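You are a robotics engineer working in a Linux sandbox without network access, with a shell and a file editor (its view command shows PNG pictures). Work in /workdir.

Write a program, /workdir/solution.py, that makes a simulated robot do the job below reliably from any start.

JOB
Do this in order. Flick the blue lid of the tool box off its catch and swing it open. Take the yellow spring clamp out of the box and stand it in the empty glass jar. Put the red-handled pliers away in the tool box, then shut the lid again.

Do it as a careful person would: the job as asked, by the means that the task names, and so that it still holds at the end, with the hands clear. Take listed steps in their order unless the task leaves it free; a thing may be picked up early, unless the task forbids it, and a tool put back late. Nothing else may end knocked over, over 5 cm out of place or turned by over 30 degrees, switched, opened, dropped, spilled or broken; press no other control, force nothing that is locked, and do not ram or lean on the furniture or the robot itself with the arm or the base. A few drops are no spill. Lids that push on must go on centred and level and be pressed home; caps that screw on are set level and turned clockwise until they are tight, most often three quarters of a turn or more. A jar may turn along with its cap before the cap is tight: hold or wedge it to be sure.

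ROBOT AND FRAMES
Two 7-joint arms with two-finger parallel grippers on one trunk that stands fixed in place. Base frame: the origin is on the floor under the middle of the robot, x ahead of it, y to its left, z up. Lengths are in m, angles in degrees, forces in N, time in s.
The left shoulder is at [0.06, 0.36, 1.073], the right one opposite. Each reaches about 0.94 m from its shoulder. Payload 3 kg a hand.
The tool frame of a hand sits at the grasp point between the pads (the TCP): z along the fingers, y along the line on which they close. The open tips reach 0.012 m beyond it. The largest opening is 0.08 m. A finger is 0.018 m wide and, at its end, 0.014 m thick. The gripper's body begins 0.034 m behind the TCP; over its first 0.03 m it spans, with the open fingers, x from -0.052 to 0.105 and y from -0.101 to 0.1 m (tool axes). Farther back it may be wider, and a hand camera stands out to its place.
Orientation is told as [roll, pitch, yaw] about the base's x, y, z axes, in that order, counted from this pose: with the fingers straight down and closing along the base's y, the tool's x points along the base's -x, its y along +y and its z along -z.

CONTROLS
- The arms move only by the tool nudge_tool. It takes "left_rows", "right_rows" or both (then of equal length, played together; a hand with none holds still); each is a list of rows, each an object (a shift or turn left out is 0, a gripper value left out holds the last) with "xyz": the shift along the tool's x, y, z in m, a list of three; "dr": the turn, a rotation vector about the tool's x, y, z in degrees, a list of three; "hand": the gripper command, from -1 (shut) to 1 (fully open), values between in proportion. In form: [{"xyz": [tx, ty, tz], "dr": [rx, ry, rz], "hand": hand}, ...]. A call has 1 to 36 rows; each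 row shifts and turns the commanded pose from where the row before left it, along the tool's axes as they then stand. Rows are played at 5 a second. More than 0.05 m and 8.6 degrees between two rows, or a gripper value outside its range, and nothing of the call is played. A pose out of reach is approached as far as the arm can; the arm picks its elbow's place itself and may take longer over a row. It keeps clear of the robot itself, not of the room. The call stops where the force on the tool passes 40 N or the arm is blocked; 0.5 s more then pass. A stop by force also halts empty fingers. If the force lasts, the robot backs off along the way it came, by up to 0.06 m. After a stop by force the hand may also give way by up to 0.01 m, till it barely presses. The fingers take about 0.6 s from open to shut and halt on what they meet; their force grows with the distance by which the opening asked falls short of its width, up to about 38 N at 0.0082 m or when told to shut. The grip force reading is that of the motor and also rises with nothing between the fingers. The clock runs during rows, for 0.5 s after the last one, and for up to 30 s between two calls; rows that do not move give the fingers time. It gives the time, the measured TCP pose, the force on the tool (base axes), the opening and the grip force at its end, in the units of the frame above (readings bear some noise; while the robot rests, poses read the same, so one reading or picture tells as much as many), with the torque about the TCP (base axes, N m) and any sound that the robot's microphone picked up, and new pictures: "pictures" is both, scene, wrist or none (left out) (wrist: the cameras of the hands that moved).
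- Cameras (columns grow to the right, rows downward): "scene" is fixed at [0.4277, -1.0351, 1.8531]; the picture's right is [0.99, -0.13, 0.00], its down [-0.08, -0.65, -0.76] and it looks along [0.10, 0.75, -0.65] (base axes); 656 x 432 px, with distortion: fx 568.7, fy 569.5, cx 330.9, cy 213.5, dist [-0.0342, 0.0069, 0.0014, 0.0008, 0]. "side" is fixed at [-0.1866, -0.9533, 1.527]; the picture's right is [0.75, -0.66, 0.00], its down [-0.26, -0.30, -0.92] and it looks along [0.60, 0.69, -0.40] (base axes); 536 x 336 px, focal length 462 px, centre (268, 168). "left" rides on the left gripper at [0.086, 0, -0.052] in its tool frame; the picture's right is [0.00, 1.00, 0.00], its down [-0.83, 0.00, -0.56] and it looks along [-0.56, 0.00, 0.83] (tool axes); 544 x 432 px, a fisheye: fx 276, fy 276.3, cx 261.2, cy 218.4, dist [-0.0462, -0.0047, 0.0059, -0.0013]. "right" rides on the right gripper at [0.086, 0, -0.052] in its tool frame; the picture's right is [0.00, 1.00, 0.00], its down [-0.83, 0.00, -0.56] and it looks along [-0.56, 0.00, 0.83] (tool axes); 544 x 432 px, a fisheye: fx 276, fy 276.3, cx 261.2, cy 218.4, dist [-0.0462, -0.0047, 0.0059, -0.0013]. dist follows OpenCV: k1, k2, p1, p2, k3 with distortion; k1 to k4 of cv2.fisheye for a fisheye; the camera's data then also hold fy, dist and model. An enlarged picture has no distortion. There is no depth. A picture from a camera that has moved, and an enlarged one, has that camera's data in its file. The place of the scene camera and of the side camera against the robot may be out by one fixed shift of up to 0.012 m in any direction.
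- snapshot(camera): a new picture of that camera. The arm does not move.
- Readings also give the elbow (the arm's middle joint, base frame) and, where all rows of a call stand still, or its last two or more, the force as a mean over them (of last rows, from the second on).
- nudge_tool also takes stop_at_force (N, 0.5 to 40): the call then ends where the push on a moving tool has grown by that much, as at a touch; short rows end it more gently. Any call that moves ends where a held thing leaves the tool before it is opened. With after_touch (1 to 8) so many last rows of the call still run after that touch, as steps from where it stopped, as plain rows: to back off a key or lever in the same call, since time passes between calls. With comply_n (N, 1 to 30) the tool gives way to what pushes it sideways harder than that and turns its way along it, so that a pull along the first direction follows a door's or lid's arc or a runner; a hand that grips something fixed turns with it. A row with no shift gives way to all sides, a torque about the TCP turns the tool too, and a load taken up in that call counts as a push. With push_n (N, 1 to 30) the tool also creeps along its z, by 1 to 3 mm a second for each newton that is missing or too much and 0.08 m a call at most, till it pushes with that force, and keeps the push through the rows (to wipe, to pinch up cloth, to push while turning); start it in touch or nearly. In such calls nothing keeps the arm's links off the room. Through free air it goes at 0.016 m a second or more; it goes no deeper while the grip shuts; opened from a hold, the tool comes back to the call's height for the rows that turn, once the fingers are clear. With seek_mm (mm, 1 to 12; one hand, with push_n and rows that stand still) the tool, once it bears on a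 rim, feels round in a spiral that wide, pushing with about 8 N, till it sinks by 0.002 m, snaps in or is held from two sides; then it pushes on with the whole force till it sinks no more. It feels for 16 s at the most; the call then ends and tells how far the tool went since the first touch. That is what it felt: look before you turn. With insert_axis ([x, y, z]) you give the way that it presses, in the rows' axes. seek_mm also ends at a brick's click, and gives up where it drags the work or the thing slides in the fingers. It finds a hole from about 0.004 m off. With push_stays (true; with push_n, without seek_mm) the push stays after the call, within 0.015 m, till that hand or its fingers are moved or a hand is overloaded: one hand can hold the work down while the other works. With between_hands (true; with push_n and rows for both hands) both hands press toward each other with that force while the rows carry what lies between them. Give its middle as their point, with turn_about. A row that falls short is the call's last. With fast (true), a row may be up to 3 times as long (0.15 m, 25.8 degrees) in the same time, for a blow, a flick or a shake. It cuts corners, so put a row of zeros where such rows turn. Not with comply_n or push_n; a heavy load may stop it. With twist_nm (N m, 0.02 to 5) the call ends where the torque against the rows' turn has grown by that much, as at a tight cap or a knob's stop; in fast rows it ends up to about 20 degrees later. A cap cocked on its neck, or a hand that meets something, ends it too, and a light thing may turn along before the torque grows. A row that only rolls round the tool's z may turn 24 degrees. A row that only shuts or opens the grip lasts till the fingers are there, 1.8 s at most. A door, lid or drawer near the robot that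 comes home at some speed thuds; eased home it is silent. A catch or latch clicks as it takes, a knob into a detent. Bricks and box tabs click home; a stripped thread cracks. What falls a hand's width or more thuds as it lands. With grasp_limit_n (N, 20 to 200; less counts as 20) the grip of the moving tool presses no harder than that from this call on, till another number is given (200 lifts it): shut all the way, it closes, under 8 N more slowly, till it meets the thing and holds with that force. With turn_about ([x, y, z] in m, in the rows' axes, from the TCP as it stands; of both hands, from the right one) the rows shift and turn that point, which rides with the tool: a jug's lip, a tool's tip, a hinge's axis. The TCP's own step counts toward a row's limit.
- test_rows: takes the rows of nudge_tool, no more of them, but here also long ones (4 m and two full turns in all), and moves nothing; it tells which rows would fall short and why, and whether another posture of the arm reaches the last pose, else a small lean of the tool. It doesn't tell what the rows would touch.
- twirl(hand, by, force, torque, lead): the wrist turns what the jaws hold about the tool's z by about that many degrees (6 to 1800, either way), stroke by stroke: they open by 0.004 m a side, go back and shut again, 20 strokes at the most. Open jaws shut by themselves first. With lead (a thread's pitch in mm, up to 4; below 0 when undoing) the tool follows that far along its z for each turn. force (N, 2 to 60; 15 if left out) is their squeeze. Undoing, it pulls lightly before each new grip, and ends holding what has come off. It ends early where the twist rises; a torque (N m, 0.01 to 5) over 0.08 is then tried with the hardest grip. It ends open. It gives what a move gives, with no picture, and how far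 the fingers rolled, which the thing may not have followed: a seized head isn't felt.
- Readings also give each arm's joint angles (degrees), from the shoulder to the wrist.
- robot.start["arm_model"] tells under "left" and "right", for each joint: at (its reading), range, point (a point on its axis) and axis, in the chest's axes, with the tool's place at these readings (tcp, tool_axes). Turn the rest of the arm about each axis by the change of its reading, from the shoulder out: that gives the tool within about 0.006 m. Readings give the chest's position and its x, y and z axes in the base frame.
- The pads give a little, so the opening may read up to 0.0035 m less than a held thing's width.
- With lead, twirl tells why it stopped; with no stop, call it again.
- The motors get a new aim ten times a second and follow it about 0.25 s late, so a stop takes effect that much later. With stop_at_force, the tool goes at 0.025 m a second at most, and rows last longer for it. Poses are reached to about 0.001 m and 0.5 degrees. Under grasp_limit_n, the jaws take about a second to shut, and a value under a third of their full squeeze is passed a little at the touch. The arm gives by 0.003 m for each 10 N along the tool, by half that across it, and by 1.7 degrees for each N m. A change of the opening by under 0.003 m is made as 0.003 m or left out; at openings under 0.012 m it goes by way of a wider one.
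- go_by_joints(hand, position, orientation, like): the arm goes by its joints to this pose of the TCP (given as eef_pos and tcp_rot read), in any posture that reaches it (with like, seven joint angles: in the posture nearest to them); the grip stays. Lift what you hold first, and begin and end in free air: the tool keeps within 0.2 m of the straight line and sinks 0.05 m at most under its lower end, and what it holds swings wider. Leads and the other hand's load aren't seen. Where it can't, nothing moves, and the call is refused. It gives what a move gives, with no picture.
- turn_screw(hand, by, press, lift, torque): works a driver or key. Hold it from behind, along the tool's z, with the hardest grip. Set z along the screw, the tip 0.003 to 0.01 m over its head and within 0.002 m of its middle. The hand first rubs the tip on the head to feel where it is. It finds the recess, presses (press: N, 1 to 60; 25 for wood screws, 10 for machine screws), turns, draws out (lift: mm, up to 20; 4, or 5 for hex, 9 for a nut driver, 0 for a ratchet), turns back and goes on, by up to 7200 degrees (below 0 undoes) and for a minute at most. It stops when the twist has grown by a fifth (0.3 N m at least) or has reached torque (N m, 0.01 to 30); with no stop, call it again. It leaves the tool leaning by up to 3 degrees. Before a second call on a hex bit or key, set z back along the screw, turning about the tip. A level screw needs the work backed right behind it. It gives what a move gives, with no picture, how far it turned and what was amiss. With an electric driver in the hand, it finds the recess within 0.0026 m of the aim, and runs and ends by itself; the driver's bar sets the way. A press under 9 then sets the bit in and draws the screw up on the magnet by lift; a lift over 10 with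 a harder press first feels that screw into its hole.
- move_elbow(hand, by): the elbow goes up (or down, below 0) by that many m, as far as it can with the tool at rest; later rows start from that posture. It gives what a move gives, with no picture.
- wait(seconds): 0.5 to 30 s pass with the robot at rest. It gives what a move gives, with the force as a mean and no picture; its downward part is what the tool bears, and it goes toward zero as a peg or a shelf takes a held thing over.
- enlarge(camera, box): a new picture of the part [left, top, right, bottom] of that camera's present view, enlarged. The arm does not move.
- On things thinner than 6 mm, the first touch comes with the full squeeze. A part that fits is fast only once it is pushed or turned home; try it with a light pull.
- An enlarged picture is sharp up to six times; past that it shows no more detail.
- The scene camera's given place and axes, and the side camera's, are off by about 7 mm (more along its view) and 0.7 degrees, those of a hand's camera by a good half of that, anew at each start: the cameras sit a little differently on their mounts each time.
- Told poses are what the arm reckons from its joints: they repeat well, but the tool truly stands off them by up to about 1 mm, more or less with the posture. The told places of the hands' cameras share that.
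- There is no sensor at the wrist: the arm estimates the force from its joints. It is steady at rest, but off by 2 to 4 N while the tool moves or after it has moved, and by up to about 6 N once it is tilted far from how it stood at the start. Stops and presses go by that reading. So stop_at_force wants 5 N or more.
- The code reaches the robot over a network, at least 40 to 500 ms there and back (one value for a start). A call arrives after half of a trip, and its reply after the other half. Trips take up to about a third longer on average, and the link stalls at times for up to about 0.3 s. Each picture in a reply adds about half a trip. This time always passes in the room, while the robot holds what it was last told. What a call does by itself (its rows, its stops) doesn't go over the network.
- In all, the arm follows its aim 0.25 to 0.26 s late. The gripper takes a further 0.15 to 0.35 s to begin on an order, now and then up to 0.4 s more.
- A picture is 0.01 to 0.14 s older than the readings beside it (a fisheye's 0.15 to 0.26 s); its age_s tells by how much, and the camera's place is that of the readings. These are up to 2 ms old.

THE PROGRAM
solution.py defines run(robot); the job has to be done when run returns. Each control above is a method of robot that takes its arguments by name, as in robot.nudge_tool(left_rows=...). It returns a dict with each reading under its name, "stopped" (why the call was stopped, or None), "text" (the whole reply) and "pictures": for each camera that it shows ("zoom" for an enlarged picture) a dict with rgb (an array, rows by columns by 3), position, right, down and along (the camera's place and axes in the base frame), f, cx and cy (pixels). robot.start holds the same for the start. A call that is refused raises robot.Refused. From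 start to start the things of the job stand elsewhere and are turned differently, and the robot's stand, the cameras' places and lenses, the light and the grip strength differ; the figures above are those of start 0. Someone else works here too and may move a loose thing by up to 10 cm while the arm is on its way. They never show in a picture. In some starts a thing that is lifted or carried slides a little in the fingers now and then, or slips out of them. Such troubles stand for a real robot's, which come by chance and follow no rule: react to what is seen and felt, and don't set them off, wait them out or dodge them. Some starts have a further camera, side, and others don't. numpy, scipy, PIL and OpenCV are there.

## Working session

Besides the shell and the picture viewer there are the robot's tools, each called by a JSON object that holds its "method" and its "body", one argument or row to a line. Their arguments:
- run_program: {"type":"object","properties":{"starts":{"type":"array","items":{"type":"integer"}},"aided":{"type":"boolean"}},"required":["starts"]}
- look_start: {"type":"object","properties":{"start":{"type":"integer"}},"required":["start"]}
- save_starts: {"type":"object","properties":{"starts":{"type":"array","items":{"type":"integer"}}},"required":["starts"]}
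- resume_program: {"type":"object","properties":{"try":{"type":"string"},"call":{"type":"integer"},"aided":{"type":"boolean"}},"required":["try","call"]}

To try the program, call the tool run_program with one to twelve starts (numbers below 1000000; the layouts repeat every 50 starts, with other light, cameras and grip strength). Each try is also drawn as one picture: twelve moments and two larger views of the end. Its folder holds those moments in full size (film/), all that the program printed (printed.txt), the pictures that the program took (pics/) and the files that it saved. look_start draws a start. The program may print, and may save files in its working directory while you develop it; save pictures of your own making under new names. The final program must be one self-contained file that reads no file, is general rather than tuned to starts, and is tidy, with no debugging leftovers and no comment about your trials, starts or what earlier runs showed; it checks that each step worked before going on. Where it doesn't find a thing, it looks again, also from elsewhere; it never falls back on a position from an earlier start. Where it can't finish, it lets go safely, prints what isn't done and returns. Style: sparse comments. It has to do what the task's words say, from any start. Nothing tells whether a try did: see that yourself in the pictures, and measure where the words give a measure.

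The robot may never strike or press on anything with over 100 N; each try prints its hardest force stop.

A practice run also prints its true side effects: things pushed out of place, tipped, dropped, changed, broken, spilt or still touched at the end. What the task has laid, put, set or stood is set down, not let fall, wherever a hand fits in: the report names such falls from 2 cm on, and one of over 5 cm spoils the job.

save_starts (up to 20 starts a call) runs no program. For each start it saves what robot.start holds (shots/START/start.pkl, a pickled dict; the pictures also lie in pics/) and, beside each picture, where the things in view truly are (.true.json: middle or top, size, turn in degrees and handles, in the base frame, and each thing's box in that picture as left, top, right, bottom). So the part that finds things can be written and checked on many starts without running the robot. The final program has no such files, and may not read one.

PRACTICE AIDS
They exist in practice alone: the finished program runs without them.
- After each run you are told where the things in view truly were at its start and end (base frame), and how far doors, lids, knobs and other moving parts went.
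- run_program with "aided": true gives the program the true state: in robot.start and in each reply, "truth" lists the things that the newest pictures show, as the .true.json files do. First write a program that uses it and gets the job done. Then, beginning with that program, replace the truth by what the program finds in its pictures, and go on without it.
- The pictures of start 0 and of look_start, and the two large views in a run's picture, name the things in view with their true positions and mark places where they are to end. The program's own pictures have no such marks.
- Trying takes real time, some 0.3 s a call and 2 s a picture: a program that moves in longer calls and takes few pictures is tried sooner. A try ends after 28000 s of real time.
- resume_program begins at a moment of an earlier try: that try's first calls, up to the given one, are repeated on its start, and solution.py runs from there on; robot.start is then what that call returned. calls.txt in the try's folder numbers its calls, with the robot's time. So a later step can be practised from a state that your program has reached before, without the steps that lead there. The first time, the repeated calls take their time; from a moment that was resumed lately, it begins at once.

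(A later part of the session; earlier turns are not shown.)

{"method": "run_program", "body": {
  "starts": [45,43,3,22],
  "aided": true
}}

```text
start 45: the program ran to its end; ended at 230 s after 114 calls; force stops 0; side effects: none; picture: runs/028_start45/film.png
truly, at the start (base frame, m): tool box lid middle [0.679, 0.0, 0.987], turned to -0.0 degrees (shut 0.0, open 105.0); preserving jar middle [0.631, -0.491, 0.876], turned -104.0 degrees; pliers middle [0.614, 0.253, 0.828], turned -171.0 degrees; cheese safe right door middle [0.439, 0.57, 1.3], turned to 0.0 degrees (shut 0.0, open 95.0)
truly, at the end (base frame, m): tool box lid middle [0.842, 0.001, 1.038], turned to 104.1 degrees (shut 0.0, open 105.0); spring clamp middle [0.635, -0.512, 0.905], turned -103.0 degrees; preserving jar middle [0.631, -0.491, 0.876], turned -104.0 degrees; pliers middle [0.605, 0.308, 0.828], turned -155.0 degrees; tool box top [0.669, 0.0, 0.824], turned -90.0 degrees; cheese safe right door middle [0.439, 0.57, 1.3], turned to 0.0 degrees (shut 0.0, open 95.0); cheese safe left door middle [0.141, 0.57, 1.3], turned to 0.0 degrees (shut 0.0, open 95.0)
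truly, parts that move: tool box lid turns from 0 (shut) to 105 (open) degrees: -0 at the start, -0 to 104.1 on the way, 104.1 at the end; cheese safe right door turns from 0 (shut) to 95 (open) degrees: 0 at the start, 0 to 0 on the way, 0 at the end; slow cooker heat dial turns from 210 (shut) to 0 (open) degrees: 210 at the start, 210 to 210 on the way, 210 at the end; jam table spoon drawer slides from 0 (shut) to 352 (open) mm: 0 at the start, 0 to 0 on the way, 0 at the end; left hot plate heat dial turns from 210 (shut) to 0 (open) degrees: 210 at the start, 210 to 210 on the way, 210 at the end; jam table lid drawer slides from 0 (shut) to 352 (open) mm: 0 at the start, 0 to 0 on the way, 0 at the end; raisins tin lid turns from 0 (shut) to 105 (open) degrees: -0 at the start, -0 to -0 on the way, -0 at the end; vanilla tin lid turns from 0 (shut) to 105 (open) degrees: -0 at the start, -0 to -0 on the way, -0 at the end
[79] Trying to put the pliers in the box: the left arm stopped in row 7 (left hand): the arm was blocked (forearm on something outside); the commanded pose is now the measured one.
[89] Trying to put the pliers in the box: the left arm stopped (left hand): the arm was blocked (forearm on something outside); the commanded pose is now the measured one.
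[101] Trying to put the pliers in the box: the left arm stopped (left hand): the arm was blocked; the commanded pose is now the measured one.
[102] Trying to put the pliers in the box: the left arm stopped in row 2 (left hand): the arm was blocked (forearm on something outside); the commanded pose is now the measured one.
[103] Trying to put the pliers in the box: the left arm stopped in row 2 (left hand): the arm was blocked; the commanded pose is now the measured one.
[113] Trying to put the pliers in the box: the left arm stopped (left hand): the arm was blocked (forearm on something outside); the commanded pose is now the measured one.
[114] Not done: put the pliers in the box, shut the lid.

start 43: the program ran to its end; ended at 305 s after 150 calls; force stops 1, the hardest at 40 N; side effects: none; picture: runs/028_start43/film.png
truly, at the start (base frame, m): tool box lid middle [0.515, -0.445, 0.987], turned to -0.0 degrees (shut 0.0, open 105.0); preserving jar middle [0.125, -0.807, 0.876], turned -148.0 degrees; pliers middle [0.87, -0.046, 0.828], turned -176.0 degrees; poppy tin middle [0.711, -0.83, 1.357], turned -140.0 degrees; sesame tin middle [0.624, -0.918, 1.357], turned -130.0 degrees; poppy tin lid middle [0.71, -0.829, 1.42], turned to -0.0 degrees (shut 0.0, open 105.0)
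truly, at the end (base frame, m): tool box lid middle [0.632, -0.559, 1.037], turned to 105.0 degrees (shut 0.0, open 105.0); spring clamp middle [0.124, -0.828, 0.908], turned -126.0 degrees; preserving jar middle [0.127, -0.807, 0.876], turned -150.0 degrees; pliers middle [0.165, -0.712, 0.828], turned -26.0 degrees; tool box top [0.508, -0.436, 0.824], turned -135.0 degrees; cheese safe left door middle [0.538, 0.339, 1.3], turned to 0.0 degrees (shut 0.0, open 95.0); jar of roast peppers middle [0.415, 0.714, 1.213], turned -54.0 degrees; jar of roast peppers middle [0.343, 0.797, 1.213], turned -51.0 degrees; wheel of hard cheese middle [0.707, 0.339, 1.096], turned 135.0 degrees
truly, parts that move: tool box lid turns from 0 (shut) to 105 (open) degrees: -0 at the start, -0 to 105 on the way, 105 at the end; poppy tin lid turns from 0 (shut) to 105 (open) degrees: -0 at the start, -0 to -0 on the way, -0 at the end; cheese safe left door turns from 0 (shut) to 95 (open) degrees: 0 at the start, 0 to 0 on the way, 0 at the end; left hot plate heat dial turns from 210 (shut) to 0 (open) degrees: 210 at the start, 210 to 210 on the way, 210 at the end; right hot plate heat dial turns from 210 (shut) to 0 (open) degrees: 210 at the start, 210 to 210 on the way, 210 at the end; slow cooker heat dial turns from 210 (shut) to 0 (open) degrees: 210 at the start, 210 to 210 on the way, 210 at the end; raisins tin lid turns from 0 (shut) to 105 (open) degrees: -0 at the start, -0 to -0 on the way, -0 at the end; vanilla tin lid turns from 0 (shut) to 105 (open) degrees: -0 at the start, -0 to -0 on the way, -0 at the end
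[10] Trying to open the lid: it found no way there; nothing moved.
[72] Trying to put the pliers in the box: the left arm stopped in row 17 (left hand): the force on the tool passed its limit at 40 N (the readings are from after the stop); the commanded pose is now the measured one.
[107] Trying to put the pliers in the box: the fingers landed on the pliers.
[117] Trying to put the pliers in the box: the pliers cannot be found.
[127] Trying to put the pliers in the box: the pliers cannot be found.
[137] Trying to put the pliers in the box: the pliers cannot be found.
[148] Trying to put the pliers in the box: the pliers cannot be found.
[149] Not done: put the pliers in the box, shut the lid.

start 3: the program ran to its end; ended at 174 s after 84 calls; force stops 0; side effects: pliers was dropped, not set down; pliers was let fall 6 cm into its place; picture: runs/028_start3/film.png
truly, at the start (base frame, m): tool box lid middle [0.729, 0.0, 0.987], turned to -0.0 degrees (shut 0.0, open 105.0); preserving jar middle [0.68, -0.39, 0.876], turned -93.0 degrees; pliers middle [0.677, 0.483, 0.828], turned -141.0 degrees; cheese safe right door middle [0.489, 0.57, 1.3], turned to 0.0 degrees (shut 0.0, open 95.0); cheese safe left door middle [0.191, 0.57, 1.3], turned to 0.0 degrees (shut 0.0, open 95.0)
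truly, at the end (base frame, m): tool box lid middle [0.892, 0.001, 1.037], turned to 105.0 degrees (shut 0.0, open 105.0); spring clamp middle [0.694, -0.408, 0.905], turned -56.0 degrees; preserving jar middle [0.683, -0.389, 0.876], turned -93.0 degrees; pliers middle [0.709, 0.01, 0.832], turned -178.0 degrees; tool box top [0.717, -0.002, 0.824], turned -89.0 degrees; cheese safe right door middle [0.489, 0.57, 1.3], turned to 0.0 degrees (shut 0.0, open 95.0); cheese safe left door middle [0.191, 0.57, 1.3], turned to 0.0 degrees (shut 0.0, open 95.0); wheel of hard cheese middle [0.31, 0.69, 1.096], turned -180.0 degrees
truly, parts that move: tool box lid turns from 0 (shut) to 105 (open) degrees: -0 at the start, -0 to 105 on the way, 105 at the end; cheese safe right door turns from 0 (shut) to 95 (open) degrees: 0 at the start, 0 to 0 on the way, 0 at the end; cheese safe left door turns from 0 (shut) to 95 (open) degrees: 0 at the start, 0 to 0 on the way, 0 at the end; jam table spoon drawer slides from 0 (shut) to 352 (open) mm: 0 at the start, 0 to 0 on the way, 0 at the end; left hot plate heat dial turns from 210 (shut) to 0 (open) degrees: 210 at the start, 210 to 210 on the way, 210 at the end; jam table lid drawer slides from 0 (shut) to 352 (open) mm: 0 at the start, 0 to 0 on the way, 0 at the end; raisins tin lid turns from 0 (shut) to 105 (open) degrees: -0 at the start, -0 to -0 on the way, -0 at the end; vanilla tin lid turns from 0 (shut) to 105 (open) degrees: -0 at the start, -0 to -0 on the way, -0 at the end
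[70] Trying to put the pliers in the box: no arm can get there without touching something.
[72] Trying to put the pliers in the box: no arm can get there without touching something.
[74] Trying to put the pliers in the box: no arm can get there without touching something.
[76] Trying to put the pliers in the box: no arm can get there without touching something.
[78] Trying to put the pliers in the box: no arm can get there without touching something.
[80] Trying to put the pliers in the box: no arm can get there without touching something.
[84] Not done: put the pliers in the box, shut the lid.

start 22: the program ran to its end; ended at 121 s after 67 calls; force stops 0; side effects: none; picture: runs/028_start22/film.png
truly, at the start (base frame, m): tool box lid middle [0.729, 0.05, 0.987], turned to -0.0 degrees (shut 0.0, open 105.0); preserving jar middle [0.61, -0.425, 0.876], turned -122.0 degrees; pliers middle [0.642, 0.454, 0.828], turned -81.0 degrees; cheese safe right door middle [0.489, 0.62, 1.3], turned to 0.0 degrees (shut 0.0, open 95.0)
truly, at the end (base frame, m): tool box lid middle [0.892, 0.052, 1.039], turned to 103.5 degrees (shut 0.0, open 105.0); spring clamp middle [0.739, -0.043, 0.835], turned -157.0 degrees; preserving jar middle [0.61, -0.425, 0.876], turned -122.0 degrees; pliers middle [0.642, 0.454, 0.828], turned -81.0 degrees; tool box top [0.72, 0.05, 0.824], turned -89.0 degrees; cheese safe left door middle [0.191, 0.62, 1.3], turned to 0.0 degrees (shut 0.0, open 95.0); cheese safe right door middle [0.489, 0.62, 1.3], turned to 0.0 degrees (shut 0.0, open 95.0)
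truly, parts that move: tool box lid turns from 0 (shut) to 105 (open) degrees: -0 at the start, -0 to 103.5 on the way, 103.5 at the end; cheese safe right door turns from 0 (shut) to 95 (open) degrees: 0 at the start, 0 to 0 on the way, 0 at the end; left hot plate heat dial turns from 210 (shut) to 0 (open) degrees: 210 at the start, 210 to 210 on the way, 210 at the end; raisins tin lid turns from 0 (shut) to 105 (open) degrees: -0 at the start, -0 to -0 on the way, -0 at the end; vanilla tin lid turns from 0 (shut) to 105 (open) degrees: -0 at the start, -0 to -0 on the way, -0 at the end; poppy tin lid turns from 0 (shut) to 105 (open) degrees: -0 at the start, -0 to -0 on the way, -0 at the end; cheese safe left door turns from 0 (shut) to 95 (open) degrees: 0 at the start, 0 to 0 on the way, 0 at the end; right hot plate heat dial turns from 210 (shut) to 0 (open) degrees: 210 at the start, 210 to 210 on the way, 210 at the end
[31] Trying to stand the clamp in the jar: the clamp went out of sight.
[38] Trying to stand the clamp in the jar: the clamp went out of sight.
[45] Trying to stand the clamp in the jar: the clamp went out of sight.
[52] Trying to stand the clamp in the jar: the clamp went out of sight.
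[59] Trying to stand the clamp in the jar: the clamp went out of sight.
[66] Trying to stand the clamp in the jar: the clamp went out of sight.
[67] Not done: stand the clamp in the jar, put the pliers in the box, shut the lid.
```

```bash
cd /workdir && ls && wc -l src/*.py && cat src/00_head.py src/10_view.py
```

```text
dev
pics
runs
shots
solution.py
src
start0
   99 src/00_head.py
  161 src/10_view.py
  203 src/20_find.py
   89 src/30_arm.py
  133 src/40_hand.py
  166 src/50_plan.py
  568 src/60_job.py
 1419 total
"""Open the tool box, stand its spring clamp in the jar, put the pliers in the box and shut it."""
import itertools
import warnings
from contextlib import contextmanager, suppress
from dataclasses import dataclass

import cv2
import numpy as np
from scipy.spatial.distance import cdist
from scipy.spatial.transform import Rotation

warnings.filterwarnings("ignore", message="Gimbal lock")

HANDS = ("right", "left")
UP = np.array([0.0, 0.0, 1.0])
FINGERS_DOWN = np.diag([-1.0, 1.0, -1.0])
FULL_OPENING = 0.08
TABLE_Z = 0.82


class Trouble(Exception):
    """A step that could not be done."""


class OutOfReach(Trouble):
    """No arm can go the way asked."""


# ---------------------------------------------------------------- geometry

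def rot(axis, degrees):
    return Rotation.from_euler(axis, degrees, degrees=True).as_matrix()


def rotvec(degrees):
    return Rotation.from_rotvec(degrees, degrees=True).as_matrix()


def turn_between(a, b):
    return Rotation.from_matrix(a.T @ b).as_rotvec(degrees=True)


def unit(v):
    return v / np.maximum(np.linalg.norm(v, axis=-1, keepdims=True), 1e-12)


def wrap(degrees):
    return (degrees + 180.0) % 360.0 - 180.0


def place(where, points):
    """Points of a thing that stands at where = (x, y, yaw), in the base frame; takes many wheres too."""
    where, points = np.asarray(where, float), np.asarray(points, float)
    x, y, yaw = (where[..., k].reshape(where.shape[:-1] + (1,) * (points.ndim - 1)) for k in range(3))
    cos, sin = np.cos(np.radians(yaw)), np.sin(np.radians(yaw))
    ahead, left, up = np.moveaxis(points, -1, 0)
    return np.stack(np.broadcast_arrays(x + cos * ahead - sin * left, y + sin * ahead + cos * left, up), -1)


def local(where, points):
    return (np.asarray(points, float) - [where[0], where[1], 0.0]) @ rot("z", where[2])


def pose_at(where, point, axes):
    return place(where, point), rot("z", where[2]) @ axes


def shifted(pose, by):
    return pose[0] + by, pose[1]


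def backed(pose, distance):
    return shifted(pose, -distance * pose[1][:, 2])


def apart(a, b):
    """How far two poses are from each other, with a degree counted as 2 mm."""
    return np.linalg.norm(a[0] - b[0]) + 0.002 * np.linalg.norm(turn_between(a[1], b[1]))


def fill_in(poses, step, turn):
    """The way through the poses in small steps, less the first pose."""
    way = []
    for (start, before), (end, after) in itertools.pairwise(poses):
        swing = turn_between(before, after)
        count = int(max(np.linalg.norm(end - start) / step, np.linalg.norm(swing) / turn)) + 1
        way += [(start + (end - start) * k / count, before @ rotvec(swing * k / count)) for k in range(1, count + 1)]
    return way


def lattice(*axes):
    return np.stack(np.meshgrid(*axes, indexing="ij"), -1).reshape(-1, len(axes))


def span(half, step):
    count = int(round(half / step))
    return np.arange(-count, count + 1) * step


# ---------------------------------------------------------------- pictures

class View:
    """A picture with its lens; mount corrects the camera's told place (shift, turn in its axes)."""

    def __init__(self, picture, mount=np.zeros(6)):
        self.rgb = np.asarray(picture["rgb"])
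        u, _, v = np.linalg.svd(np.array([picture[k] for k in ("right", "down", "along")], float))
        self.position = np.array(picture["position"], float) + mount[:3] @ (u @ v)
        self.axes = rotvec(mount[3:]).T @ (u @ v)
        self.focal = np.array([picture["f"], picture.get("fy", picture["f"])], float)
        self.centre = np.array([picture["cx"], picture["cy"]], float)
        self.dist = np.array(picture.get("dist", np.zeros(5)), float)
        self.fisheye = picture.get("model") == "fisheye"
        self.log = np.log(cv2.GaussianBlur(self.rgb.astype(np.float32), (0, 0), 0.8) + 8)
        self.open = np.zeros(self.rgb.shape[:2], np.float32)
        self.open[3:-3, 3:-3] = 1
        if self.fisheye:
            rows, columns = np.indices(self.open.shape)
            self.open *= np.hypot(columns - self.centre[0], rows - self.centre[1]) < 0.96 * self.focal[0]

    def mask_gripper(self, pose, opening):
        def outline(points):
            return self.project(pose[0] + np.array(points) @ pose[1].T).round().astype(np.int32)

        for side in (-1, 1):
            tip = lattice([-0.01, 0.01], side * (opening / 2 + np.array([-0.002, 0.016])), [0.013, -0.005])
            root = lattice([-0.011, 0.011], side * (opening / 2 + np.array([0.005, 0.029])), [-0.02, -0.034])
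            cv2.fillConvexPoly(self.open, cv2.convexHull(outline(np.vstack([tip, root]))), 0)
        body = outline(lattice([0.022], span(0.1, 0.01), [-0.034]))
        cv2.fillPoly(self.open, [np.vstack([body, [[body[-1, 0], 2000], [body[0, 0], 2000]]]).astype(np.int32)], 0)

    def pixels(self, rays):
        k = self.dist
        if self.fisheye:
            side = np.hypot(rays[..., 0], rays[..., 1]) + 1e-12
            angle = np.arctan2(side, rays[..., 2])
            a2 = angle * angle
            scale = angle * (1 + a2 * (k[0] + a2 * (k[1] + a2 * (k[2] + a2 * k[3])))) / side
            return rays[..., :2] * scale[..., None] * self.focal + self.centre
        flat = rays[..., :2] / np.maximum(rays[..., 2:], 1e-3)
        r2 = np.minimum((flat * flat).sum(-1, keepdims=True), 2.0)
        return flat * (1 + r2 * (k[0] + r2 * k[1])) * self.focal + self.centre

    def project(self, points):
        return self.pixels((np.asarray(points, float) - self.position) @ self.axes.T)

    def shows(self, uv):
        return sample(self.open, uv) > 0.5

    def contrast(self, red, green, blue):
        return self.log @ np.array([red, green, blue], np.float32)


def sample(image, uv):
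    flat = np.ascontiguousarray(uv, np.float32).reshape(-1, 2)
    padded = np.pad(flat, ((0, -len(flat) % 256), (0, 0))).reshape(-1, 256, 2)
    values = cv2.remap(image, padded, None, cv2.INTER_LINEAR)
    return values.ravel()[:len(flat)].reshape(uv.shape[:-1])


def best_fit(score, trials, steps, rounds=4):
    """The best of the trials, refined on ever finer lattices, and its score."""
    for k in range(rounds + 1):
        values = np.concatenate([score(part) for part in np.array_split(trials, len(trials) // 4000 + 1)])
        best = trials[values.argmax()]
        trials = best + lattice(*[span(2, 1) * step / 2 ** (k + 1) for step in steps])
    return best, values.max()


def edge(start, end, high_side, count):
    """Points along an edge, each with a neighbour along it and one on its high side."""
    start, end = np.array(start, float), np.array(end, float)
    points = start + np.outer((np.arange(count) + 0.5) / count, end - start)
    return np.stack([points, points + 0.001 * unit(end - start), points + 0.001 * np.array(high_side)], 1)


def both_sides(*edges):
    edges = np.concatenate(edges)
    return np.concatenate([edges, edges * [1, -1, 1]])


def edge_normals(uv):
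    along = unit(uv[..., 1, :] - uv[..., 0, :])
    normal = np.stack([-along[..., 1], along[..., 0]], -1)
    return normal * np.sign(((uv[..., 2, :] - uv[..., 0, :]) * normal).sum(-1, keepdims=True))


def edge_steps(image, uv, reach):
    normal = edge_normals(uv)
    return sample(image, uv[..., 0, :] + reach * normal) - sample(image, uv[..., 0, :] - reach * normal)


def fit_edges(image, pixels_of, guess, sigma, reaches, least, usable=None, either=False, ridge=False):
    """Adjusts the parameters till the edges lie on steps (or ridges) of the image.

    Returns them with the share of the usable edge points that agree."""
    x, sigma = np.array(guess, float), np.array(sigma, float)
    agree = 0.0
    for reach in reaches:
        uv = pixels_of(x)
        at, normal = uv[:, 0], edge_normals(uv)
        ok = np.ones(len(at), bool) if usable is None else usable(at)
        if ok.sum() < 10:
            return x, 0.0
        offsets = span(reach + 2.5, 0.5)
        profile = sample(image, at[:, None] + offsets[:, None] * normal[:, None])
        if ridge:
            answer = profile[:, 5:-5] - (profile[:, :-10] + profile[:, 10:]) / 2
        else:
            answer = profile[:, 8:-2] - profile[:, 2:-8]
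        answer = np.where(np.reshape(either, (-1, 1)), np.abs(answer), answer)
        offsets = offsets[5:-5]
        best = (answer * np.exp(-0.5 * (offsets / reach) ** 2))[:, 1:-1].argmax(1) + 1
        before, peak, after = (answer[np.arange(len(at)), best + d] for d in (-1, 0, 1))
        miss = offsets[best] + np.clip(0.25 * (after - before) / np.maximum(2 * peak - before - after, 1e-6), -1, 1)
        trust = ok * np.clip(peak / least - 0.5, 0, 1)
        slope = np.stack([((pixels_of(x + 0.01 * d)[:, 0] - at) * normal).sum(-1) * 100 for d in np.diag(sigma)], 1)
        step = np.zeros(len(x))
        for scale in (reach, reach / 2, max(reach / 4, 0.7), max(reach / 4, 0.7)):
            weight = trust / (1 + ((miss - slope @ step) / scale) ** 2) ** 2 / 2
            step = np.linalg.solve(slope.T * weight @ slope + np.eye(len(x)),
                                   slope.T @ (weight * miss) - (x - guess) / sigma)
        x += step * sigma
        agree = ((np.abs(miss - slope @ step) < 1.5) & (trust > 0.3)).sum() / ok.sum()
    return x, agree


# ---------------------------------------------------------------- hand cameras

CAMERA_PLACE = np.array([0.0864, 0.0, -0.0517])
CAMERA_AXES = np.array([[0.0, 1.0, 0.0], [-0.827, 0.0, -0.5622], [-0.5622, 0.0, 0.827]])


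def finger_edges(opening):
    """Edges of the fingers in the tool frame, and which of them may be lighter on either side."""
    y = opening / 2
    pad = both_sides(edge([0.0088, y + 0.0092, -0.004], [0.0088, y + 0.0092, 0.0098], [0, 1, 0], 14),
                     edge([0.0075, y + 0.008, -0.0046], [-0.008, y + 0.008, -0.0046], [0, 1, 0], 12))
    rim = both_sides(edge([0.0088, y + 0.0144, -0.004], [0.0088, y + 0.0144, 0.0098], [0, 1, 0], 6),
                     edge([0.0088, y + 0.001, 0.0108], [0.0088, y + 0.0135, 0.0108], [0, 0, 1], 8),
                     edge([-0.0088, y + 0.001, -0.0046], [-0.0088, y + 0.007, -0.0046], [0, 0, 1], 4),
                     edge([0.0088, y + 0.0166, -0.0062], [0.0088, y + 0.0258, -0.0195], [0, 1, 0], 6))
    return np.concatenate([pad, rim]), np.arange(len(pad) + len(rim)) >= len(pad)


def find_mount(picture, opening):
    """How a hand camera sits off its told place, from where it sees its own fingers."""
    view = View(picture)
    grey = view.contrast(1 / 3, 1 / 3, 1 / 3)
    edges, either = finger_edges(opening)
    rays = (edges - CAMERA_PLACE) @ CAMERA_AXES.T
    shifts = lattice(span(0.0091, 0.0007), span(0.0091, 0.0007), span(0.013, 0.001))
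    steps = edge_steps(grey, view.pixels(rays[::2] - shifts[:, None, None]), 2.0)
    score = np.clip(np.where(either[::2], np.abs(steps), steps), -0.3, 0.3).mean(1)
    guess = np.append(shifts[score.argmax()], 0.0)
    x, agree = fit_edges(grey, lambda x: view.pixels((rays - x[:3]) @ rot("z", x[3])), guess,
                         [0.003, 0.003, 0.003, 0.4], (4, 3, 2, 2), 0.08, either=either)
    return np.array([*x[:3], 0.0, 0.0, x[3]]), agree
```

```bash
cd /workdir && cat src/20_find.py
```

```text
# ---------------------------------------------------------------- the box
# Its frame: x from the catch to the hinge, origin on the floor under its middle.

HINGE = np.array([0.106, 0.0, 0.944])
TAB = np.array([-0.2125, 0.0, 0.006])
BOX_FLOOR, BOX_RIM, WIDE_OPEN = 0.824, 0.943, 105.0
BLUE, GREEN = (-1, 0, 1), (-1, 1, 0)

PLATE_EDGES = both_sides(edge([-0.215, 0.0915, 0.004], [-0.215, 0.0915, 0.019], [0, -1, 0], 6),
                         edge([-0.215, 0.1305, 0.004], [-0.215, 0.1305, 0.019], [0, 1, 0], 6),
                         edge([-0.215, 0.097, 0.024], [-0.215, 0.127, 0.024], [0, 0, 1], 8))
PLATE_FEET = both_sides(edge([-0.215, 0.097, -0.0115], [-0.215, 0.127, -0.0115], [0, 0, 1], 8))
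SEAM_EDGES = both_sides(edge([-0.21, 0.04, 0.001], [-0.21, 0.086, 0.001], [0, 0, 1], 8))
SKIRT_EDGES = both_sides(edge([-0.19, 0.197, 0], [-0.02, 0.197, 0], [0, -1, 0], 8))
BACK_EDGES = both_sides(edge([-0.001, 0.0, 0], [-0.001, 0.18, 0], [-1, 0, 0], 10))
RIM_EDGES = both_sides(edge([-0.085, 0.196, BOX_RIM], [0.085, 0.196, BOX_RIM], [0, -1, 0], 12),
                       edge([-0.1037, 0.0, BOX_RIM], [-0.1037, 0.08, BOX_RIM], [1, 0, 0], 8),
                       edge([-0.1037, 0.15, BOX_RIM], [-0.1037, 0.18, BOX_RIM], [1, 0, 0], 4))
NO_EDGES = np.zeros((0, 3, 3))
FROM_FRONT = (NO_EDGES, np.concatenate([PLATE_EDGES, SEAM_EDGES]))
FROM_ABOVE = (RIM_EDGES, np.concatenate([SKIRT_EDGES, BACK_EDGES]))
OVER_OPEN_LID = (NO_EDGES, np.concatenate([PLATE_EDGES, PLATE_FEET, SKIRT_EDGES]))


def on_lid(points, angle):
    return HINGE + np.asarray(points) @ rot("y", angle).T


def find_shut_box(views):
    """Roughly where the box stands, from the blue of its lid."""
    inner = lattice(span(0.088, 0.022), span(0.18, 0.03), [0.975])
    inner = inner[(np.abs(inner[:, :2]) > [0.08, 0.17]).any(1)]
    outer = inner * [0.116 / 0.088, 0.21 / 0.18, 1]
    masks = [cv2.GaussianBlur(np.clip(view.contrast(*BLUE) * 3, 0, 1), (0, 0), 1.5) for view in views]

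    def score(trials):
        total = 0
        for view, mask in zip(views, masks):
            uv_in, uv_out = view.project(place(trials, inner)), view.project(place(trials, outer))
            total = total + ((sample(mask, uv_in) - sample(mask, uv_out)) * view.shows(uv_in)).mean(1)
        return total / len(views)

    trials = lattice(0.55 + span(0.35, 0.025), span(0.8, 0.025), span(90, 15))
    trials = trials[np.abs(np.degrees(np.arctan2(trials[:, 1], trials[:, 0])) - trials[:, 2]) < 45]
    return best_fit(score, trials, [0.025, 0.025, 15])


def fit_box(view, where, angle, edges, reach):
    """The box's place and its lid's angle, and how well the picture agrees."""
    image = view.contrast(*BLUE)
    smooth = cv2.GaussianBlur(image, (0, 0), 2)

    def points(lid_angle):
        return np.concatenate([edges[0], on_lid(edges[1], lid_angle)])

    def score(trials):
        uv = view.project(place(trials, points(angle)))
        return (np.clip(edge_steps(smooth, uv, 4.0), -0.4, 0.4) * view.shows(uv[..., 0, :])).mean(1)

    step = 0.004 if reach < 0.05 else 0.006
    trials = where + lattice(span(reach, step), span(reach, step), span(4 + 80 * reach, 2))
    rough, _ = best_fit(score, trials, [step, step, 2], 1)
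    x, agree = fit_edges(image, lambda x: view.project(place(x[:3], points(x[3]))), [*rough, angle],
                         [0.01, 0.01, 3, 0.4 if len(edges[0]) else 3], (12, 8, 5, 3, 3), 0.15, view.shows)
    return x[:3], x[3], agree


# ---------------------------------------------------------------- the jar

JAR_RIM, JAR_FLOOR = 0.932, 0.828


def ring(radius, z, count):
    turn = np.linspace(0, 2 * np.pi, count, endpoint=False)
    return np.stack([radius * np.cos(turn), radius * np.sin(turn), np.full(count, z)], -1)


def find_jar(view, trials, step):
    """The best of these places for the jar, from the green rings at its neck and foot."""
    green = view.contrast(*GREEN)
    size = 0.003 * view.focal[0] / np.linalg.norm([*trials.mean(0), JAR_RIM] - view.position)
    ridges = np.clip(cv2.GaussianBlur(green, (0, 0), max(0.4 * size, 0.5)) - cv2.GaussianBlur(green, (0, 0), 2 * size), -0.15, 0.15)
    rings = np.vstack([ring(0.032, 0.931, 36), ring(0.0335, 0.922, 24), ring(0.039, 0.824, 24)])

    def score(trials):
        uv = view.project(rings + np.pad(trials, ((0, 0), (0, 1)))[:, None])
        shown = view.shows(uv)
        return (sample(ridges, uv) * shown).sum(1) / np.maximum(shown.sum(1), 30)

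    return best_fit(score, trials, [step, step], 3)


# ---------------------------------------------------------------- the pliers and the clamp
# Their frames: x toward the jaws, origin where the fingers take them.

def red(view):
    return (np.minimum(view.contrast(1, -2, 1), view.contrast(1, -1, 0)) - 0.14) / 0.32


def yellow(view):
    return (view.contrast(-1, 2, -1) - 0.25) / 0.45


@dataclass(eq=False)
class Tool:
    """How a tool looks: points on its coloured parts and plain ones beside them, for one of its halves."""
    name: str
    colour: object
    coloured: np.ndarray
    plain: np.ndarray
    pivot: float
    squeezed: float
    thickness: float
    closing: tuple
    width: float
    balls: list

    def marks(self, squeeze=0.0):
        pivot = np.array([self.pivot, 0, 0])
        halves = ((points - pivot) @ rot("z", squeeze).T + pivot for points in (self.coloured, self.plain))
        return [np.vstack([half, half * [1, -1, 1]]) for half in halves]


def stripe(path, count, aside=(0.0,)):
    x = np.linspace(path[0][0], path[-1][0], count)
    y = np.interp(x, *np.transpose(path))
    return np.vstack([np.stack([x, y + shift, 0 * x], -1) for shift in aside])


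HANDLE = [(-0.066, 0.02), (-0.015, 0.019), (0.029, 0.013)]
SLEEVE, PAD = [(-0.038, 0.0395), (0.004, 0.0345)], [(0.091, 0.004), (0.105, 0.004)]
PLIERS = Tool("pliers", red, stripe(HANDLE, 12),
              np.vstack([stripe(HANDLE, 12, (-0.0115, 0.0115)), [[-0.073, 0.02, 0.008], [0.037, 0.012, 0.005]] * 3]),
              pivot=0.063, squeezed=0.6, thickness=0.016, closing=(0.0,), width=0.0525,
              balls=[[0.096, 0, 0, 0.008], [0.06, 0, 0, 0.012], [-0.064, 0.02, 0, 0.008], [-0.064, -0.02, 0, 0.008]])
CLAMP = Tool("clamp", yellow, np.vstack([stripe(SLEEVE, 6), stripe(PAD, 4)]),
             np.vstack([stripe(SLEEVE, 6, (-0.009, 0.009)), stripe(PAD, 4, (0.008,)),
                        [[0.112, 0.004, 0], [0.083, 0.004, 0], [0.012, 0.034, 0]] * 2]),
             pivot=0.042, squeezed=4.3, thickness=0.023, closing=(0.076, 0.0725, 0.069), width=0.068,
             balls=[[0.098, 0, 0, 0.012], [0.07, 0.016, 0, 0.012], [0.07, -0.016, 0, 0.012]])
CLAMP_TIP = np.array([0.108, 0.0, 0.0])
STANDING = np.array([[0.0, 0.0, -1.0], [0.0, -1.0, 0.0], [-1.0, 0.0, 0.0]])


def colour_mask(view, colour, distance):
    blur = max(0.0012 * view.focal[0] / distance, 0.6)
    return cv2.GaussianBlur(np.clip(colour(view), 0, 1), (0, 0), blur)


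def mark_score(view, mask, coloured, plain):
    return sample(mask, view.project(coloured)).mean(-1) - sample(mask, view.project(plain)).mean(-1)


def find_lying(view, tool, floor, spots):
    """Where the tool lies flat on this floor over one of the spots, and how well it matches."""
    z = floor + 0.6 * tool.thickness
    mask = colour_mask(view, tool.colour, view.position[2] - z)
    coloured, plain = (points + z * UP for points in tool.marks())
    uv = view.project(np.column_stack([spots, np.full(len(spots), z)]))
    hits = spots[(sample(mask, uv) > 0.4) & view.shows(uv)]
    if not len(hits):
        return None, 0.0
    yaws = np.arange(0, 360, 8.0)
    offsets = place(np.outer(yaws, UP), tool.coloured[::3])
    offsets[..., 2] = -yaws[:, None]
    trials = (np.pad(hits[::len(hits) // 300 + 1], ((0, 0), (0, 1)))[:, None, None] - offsets).reshape(-1, 3)
    return best_fit(lambda t: mark_score(view, mask, place(t, coloured), place(t, plain)), trials, [0.006, 0.006, 6])


def find_held(view, tool, pose, guess):
    """How the tool sits in the hand (its origin and axes in the tool frame), and how well it matches."""
    mask = colour_mask(view, tool.colour, 0.11)
    coloured, plain = tool.marks(tool.squeezed)

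    def seats(trials):
        axes = Rotation.from_euler("YZ", trials[:, :2], degrees=True).as_matrix()
        return guess[0] + trials[:, 2:3] * (guess[1] @ axes)[..., 0] + trials[:, 3:] * (guess[1] @ axes)[..., 2], guess[1] @ axes

    def score(trials):
        origin, axes = seats(trials)
        origin, axes = pose[0] + origin @ pose[1].T, np.swapaxes(pose[1] @ axes, 1, 2)
        match = mark_score(view, mask, origin[:, None] + coloured @ axes, origin[:, None] + plain @ axes)
        return match - 0.01 * ((trials / [12, 20, 0.008, 0.003]) ** 2).sum(1)

    best, match = best_fit(score, lattice(span(100, 4), span(9, 3), span(0.028, 0.004), span(0.004, 0.004)),
                           [4, 3, 0.004, 0.004])
    return tuple(part[0] for part in seats(best[None])), match


def standing_match(view, jar):
    """How well the picture shows the clamp standing jaws down in the jar."""
    mask = colour_mask(view, yellow, np.linalg.norm([*jar, JAR_RIM] - view.position))
    coloured, plain = ((points - CLAMP_TIP) @ STANDING.T for points in CLAMP.marks(2.0))

    def score(trials):
        turn = np.swapaxes(Rotation.from_euler("ZY", trials[:, :2], degrees=True).as_matrix(), 1, 2)
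        neck = np.array([*jar, JAR_RIM])
        drop = np.outer(trials[:, 2] - JAR_RIM, UP)[:, None]
        return mark_score(view, mask, neck + (coloured + drop) @ turn, neck + (plain + drop) @ turn)

    return best_fit(score, lattice(span(90, 10), span(16, 4), 0.84 + span(0.016, 0.004)), [10, 4, 0.004], 2)[1]
```

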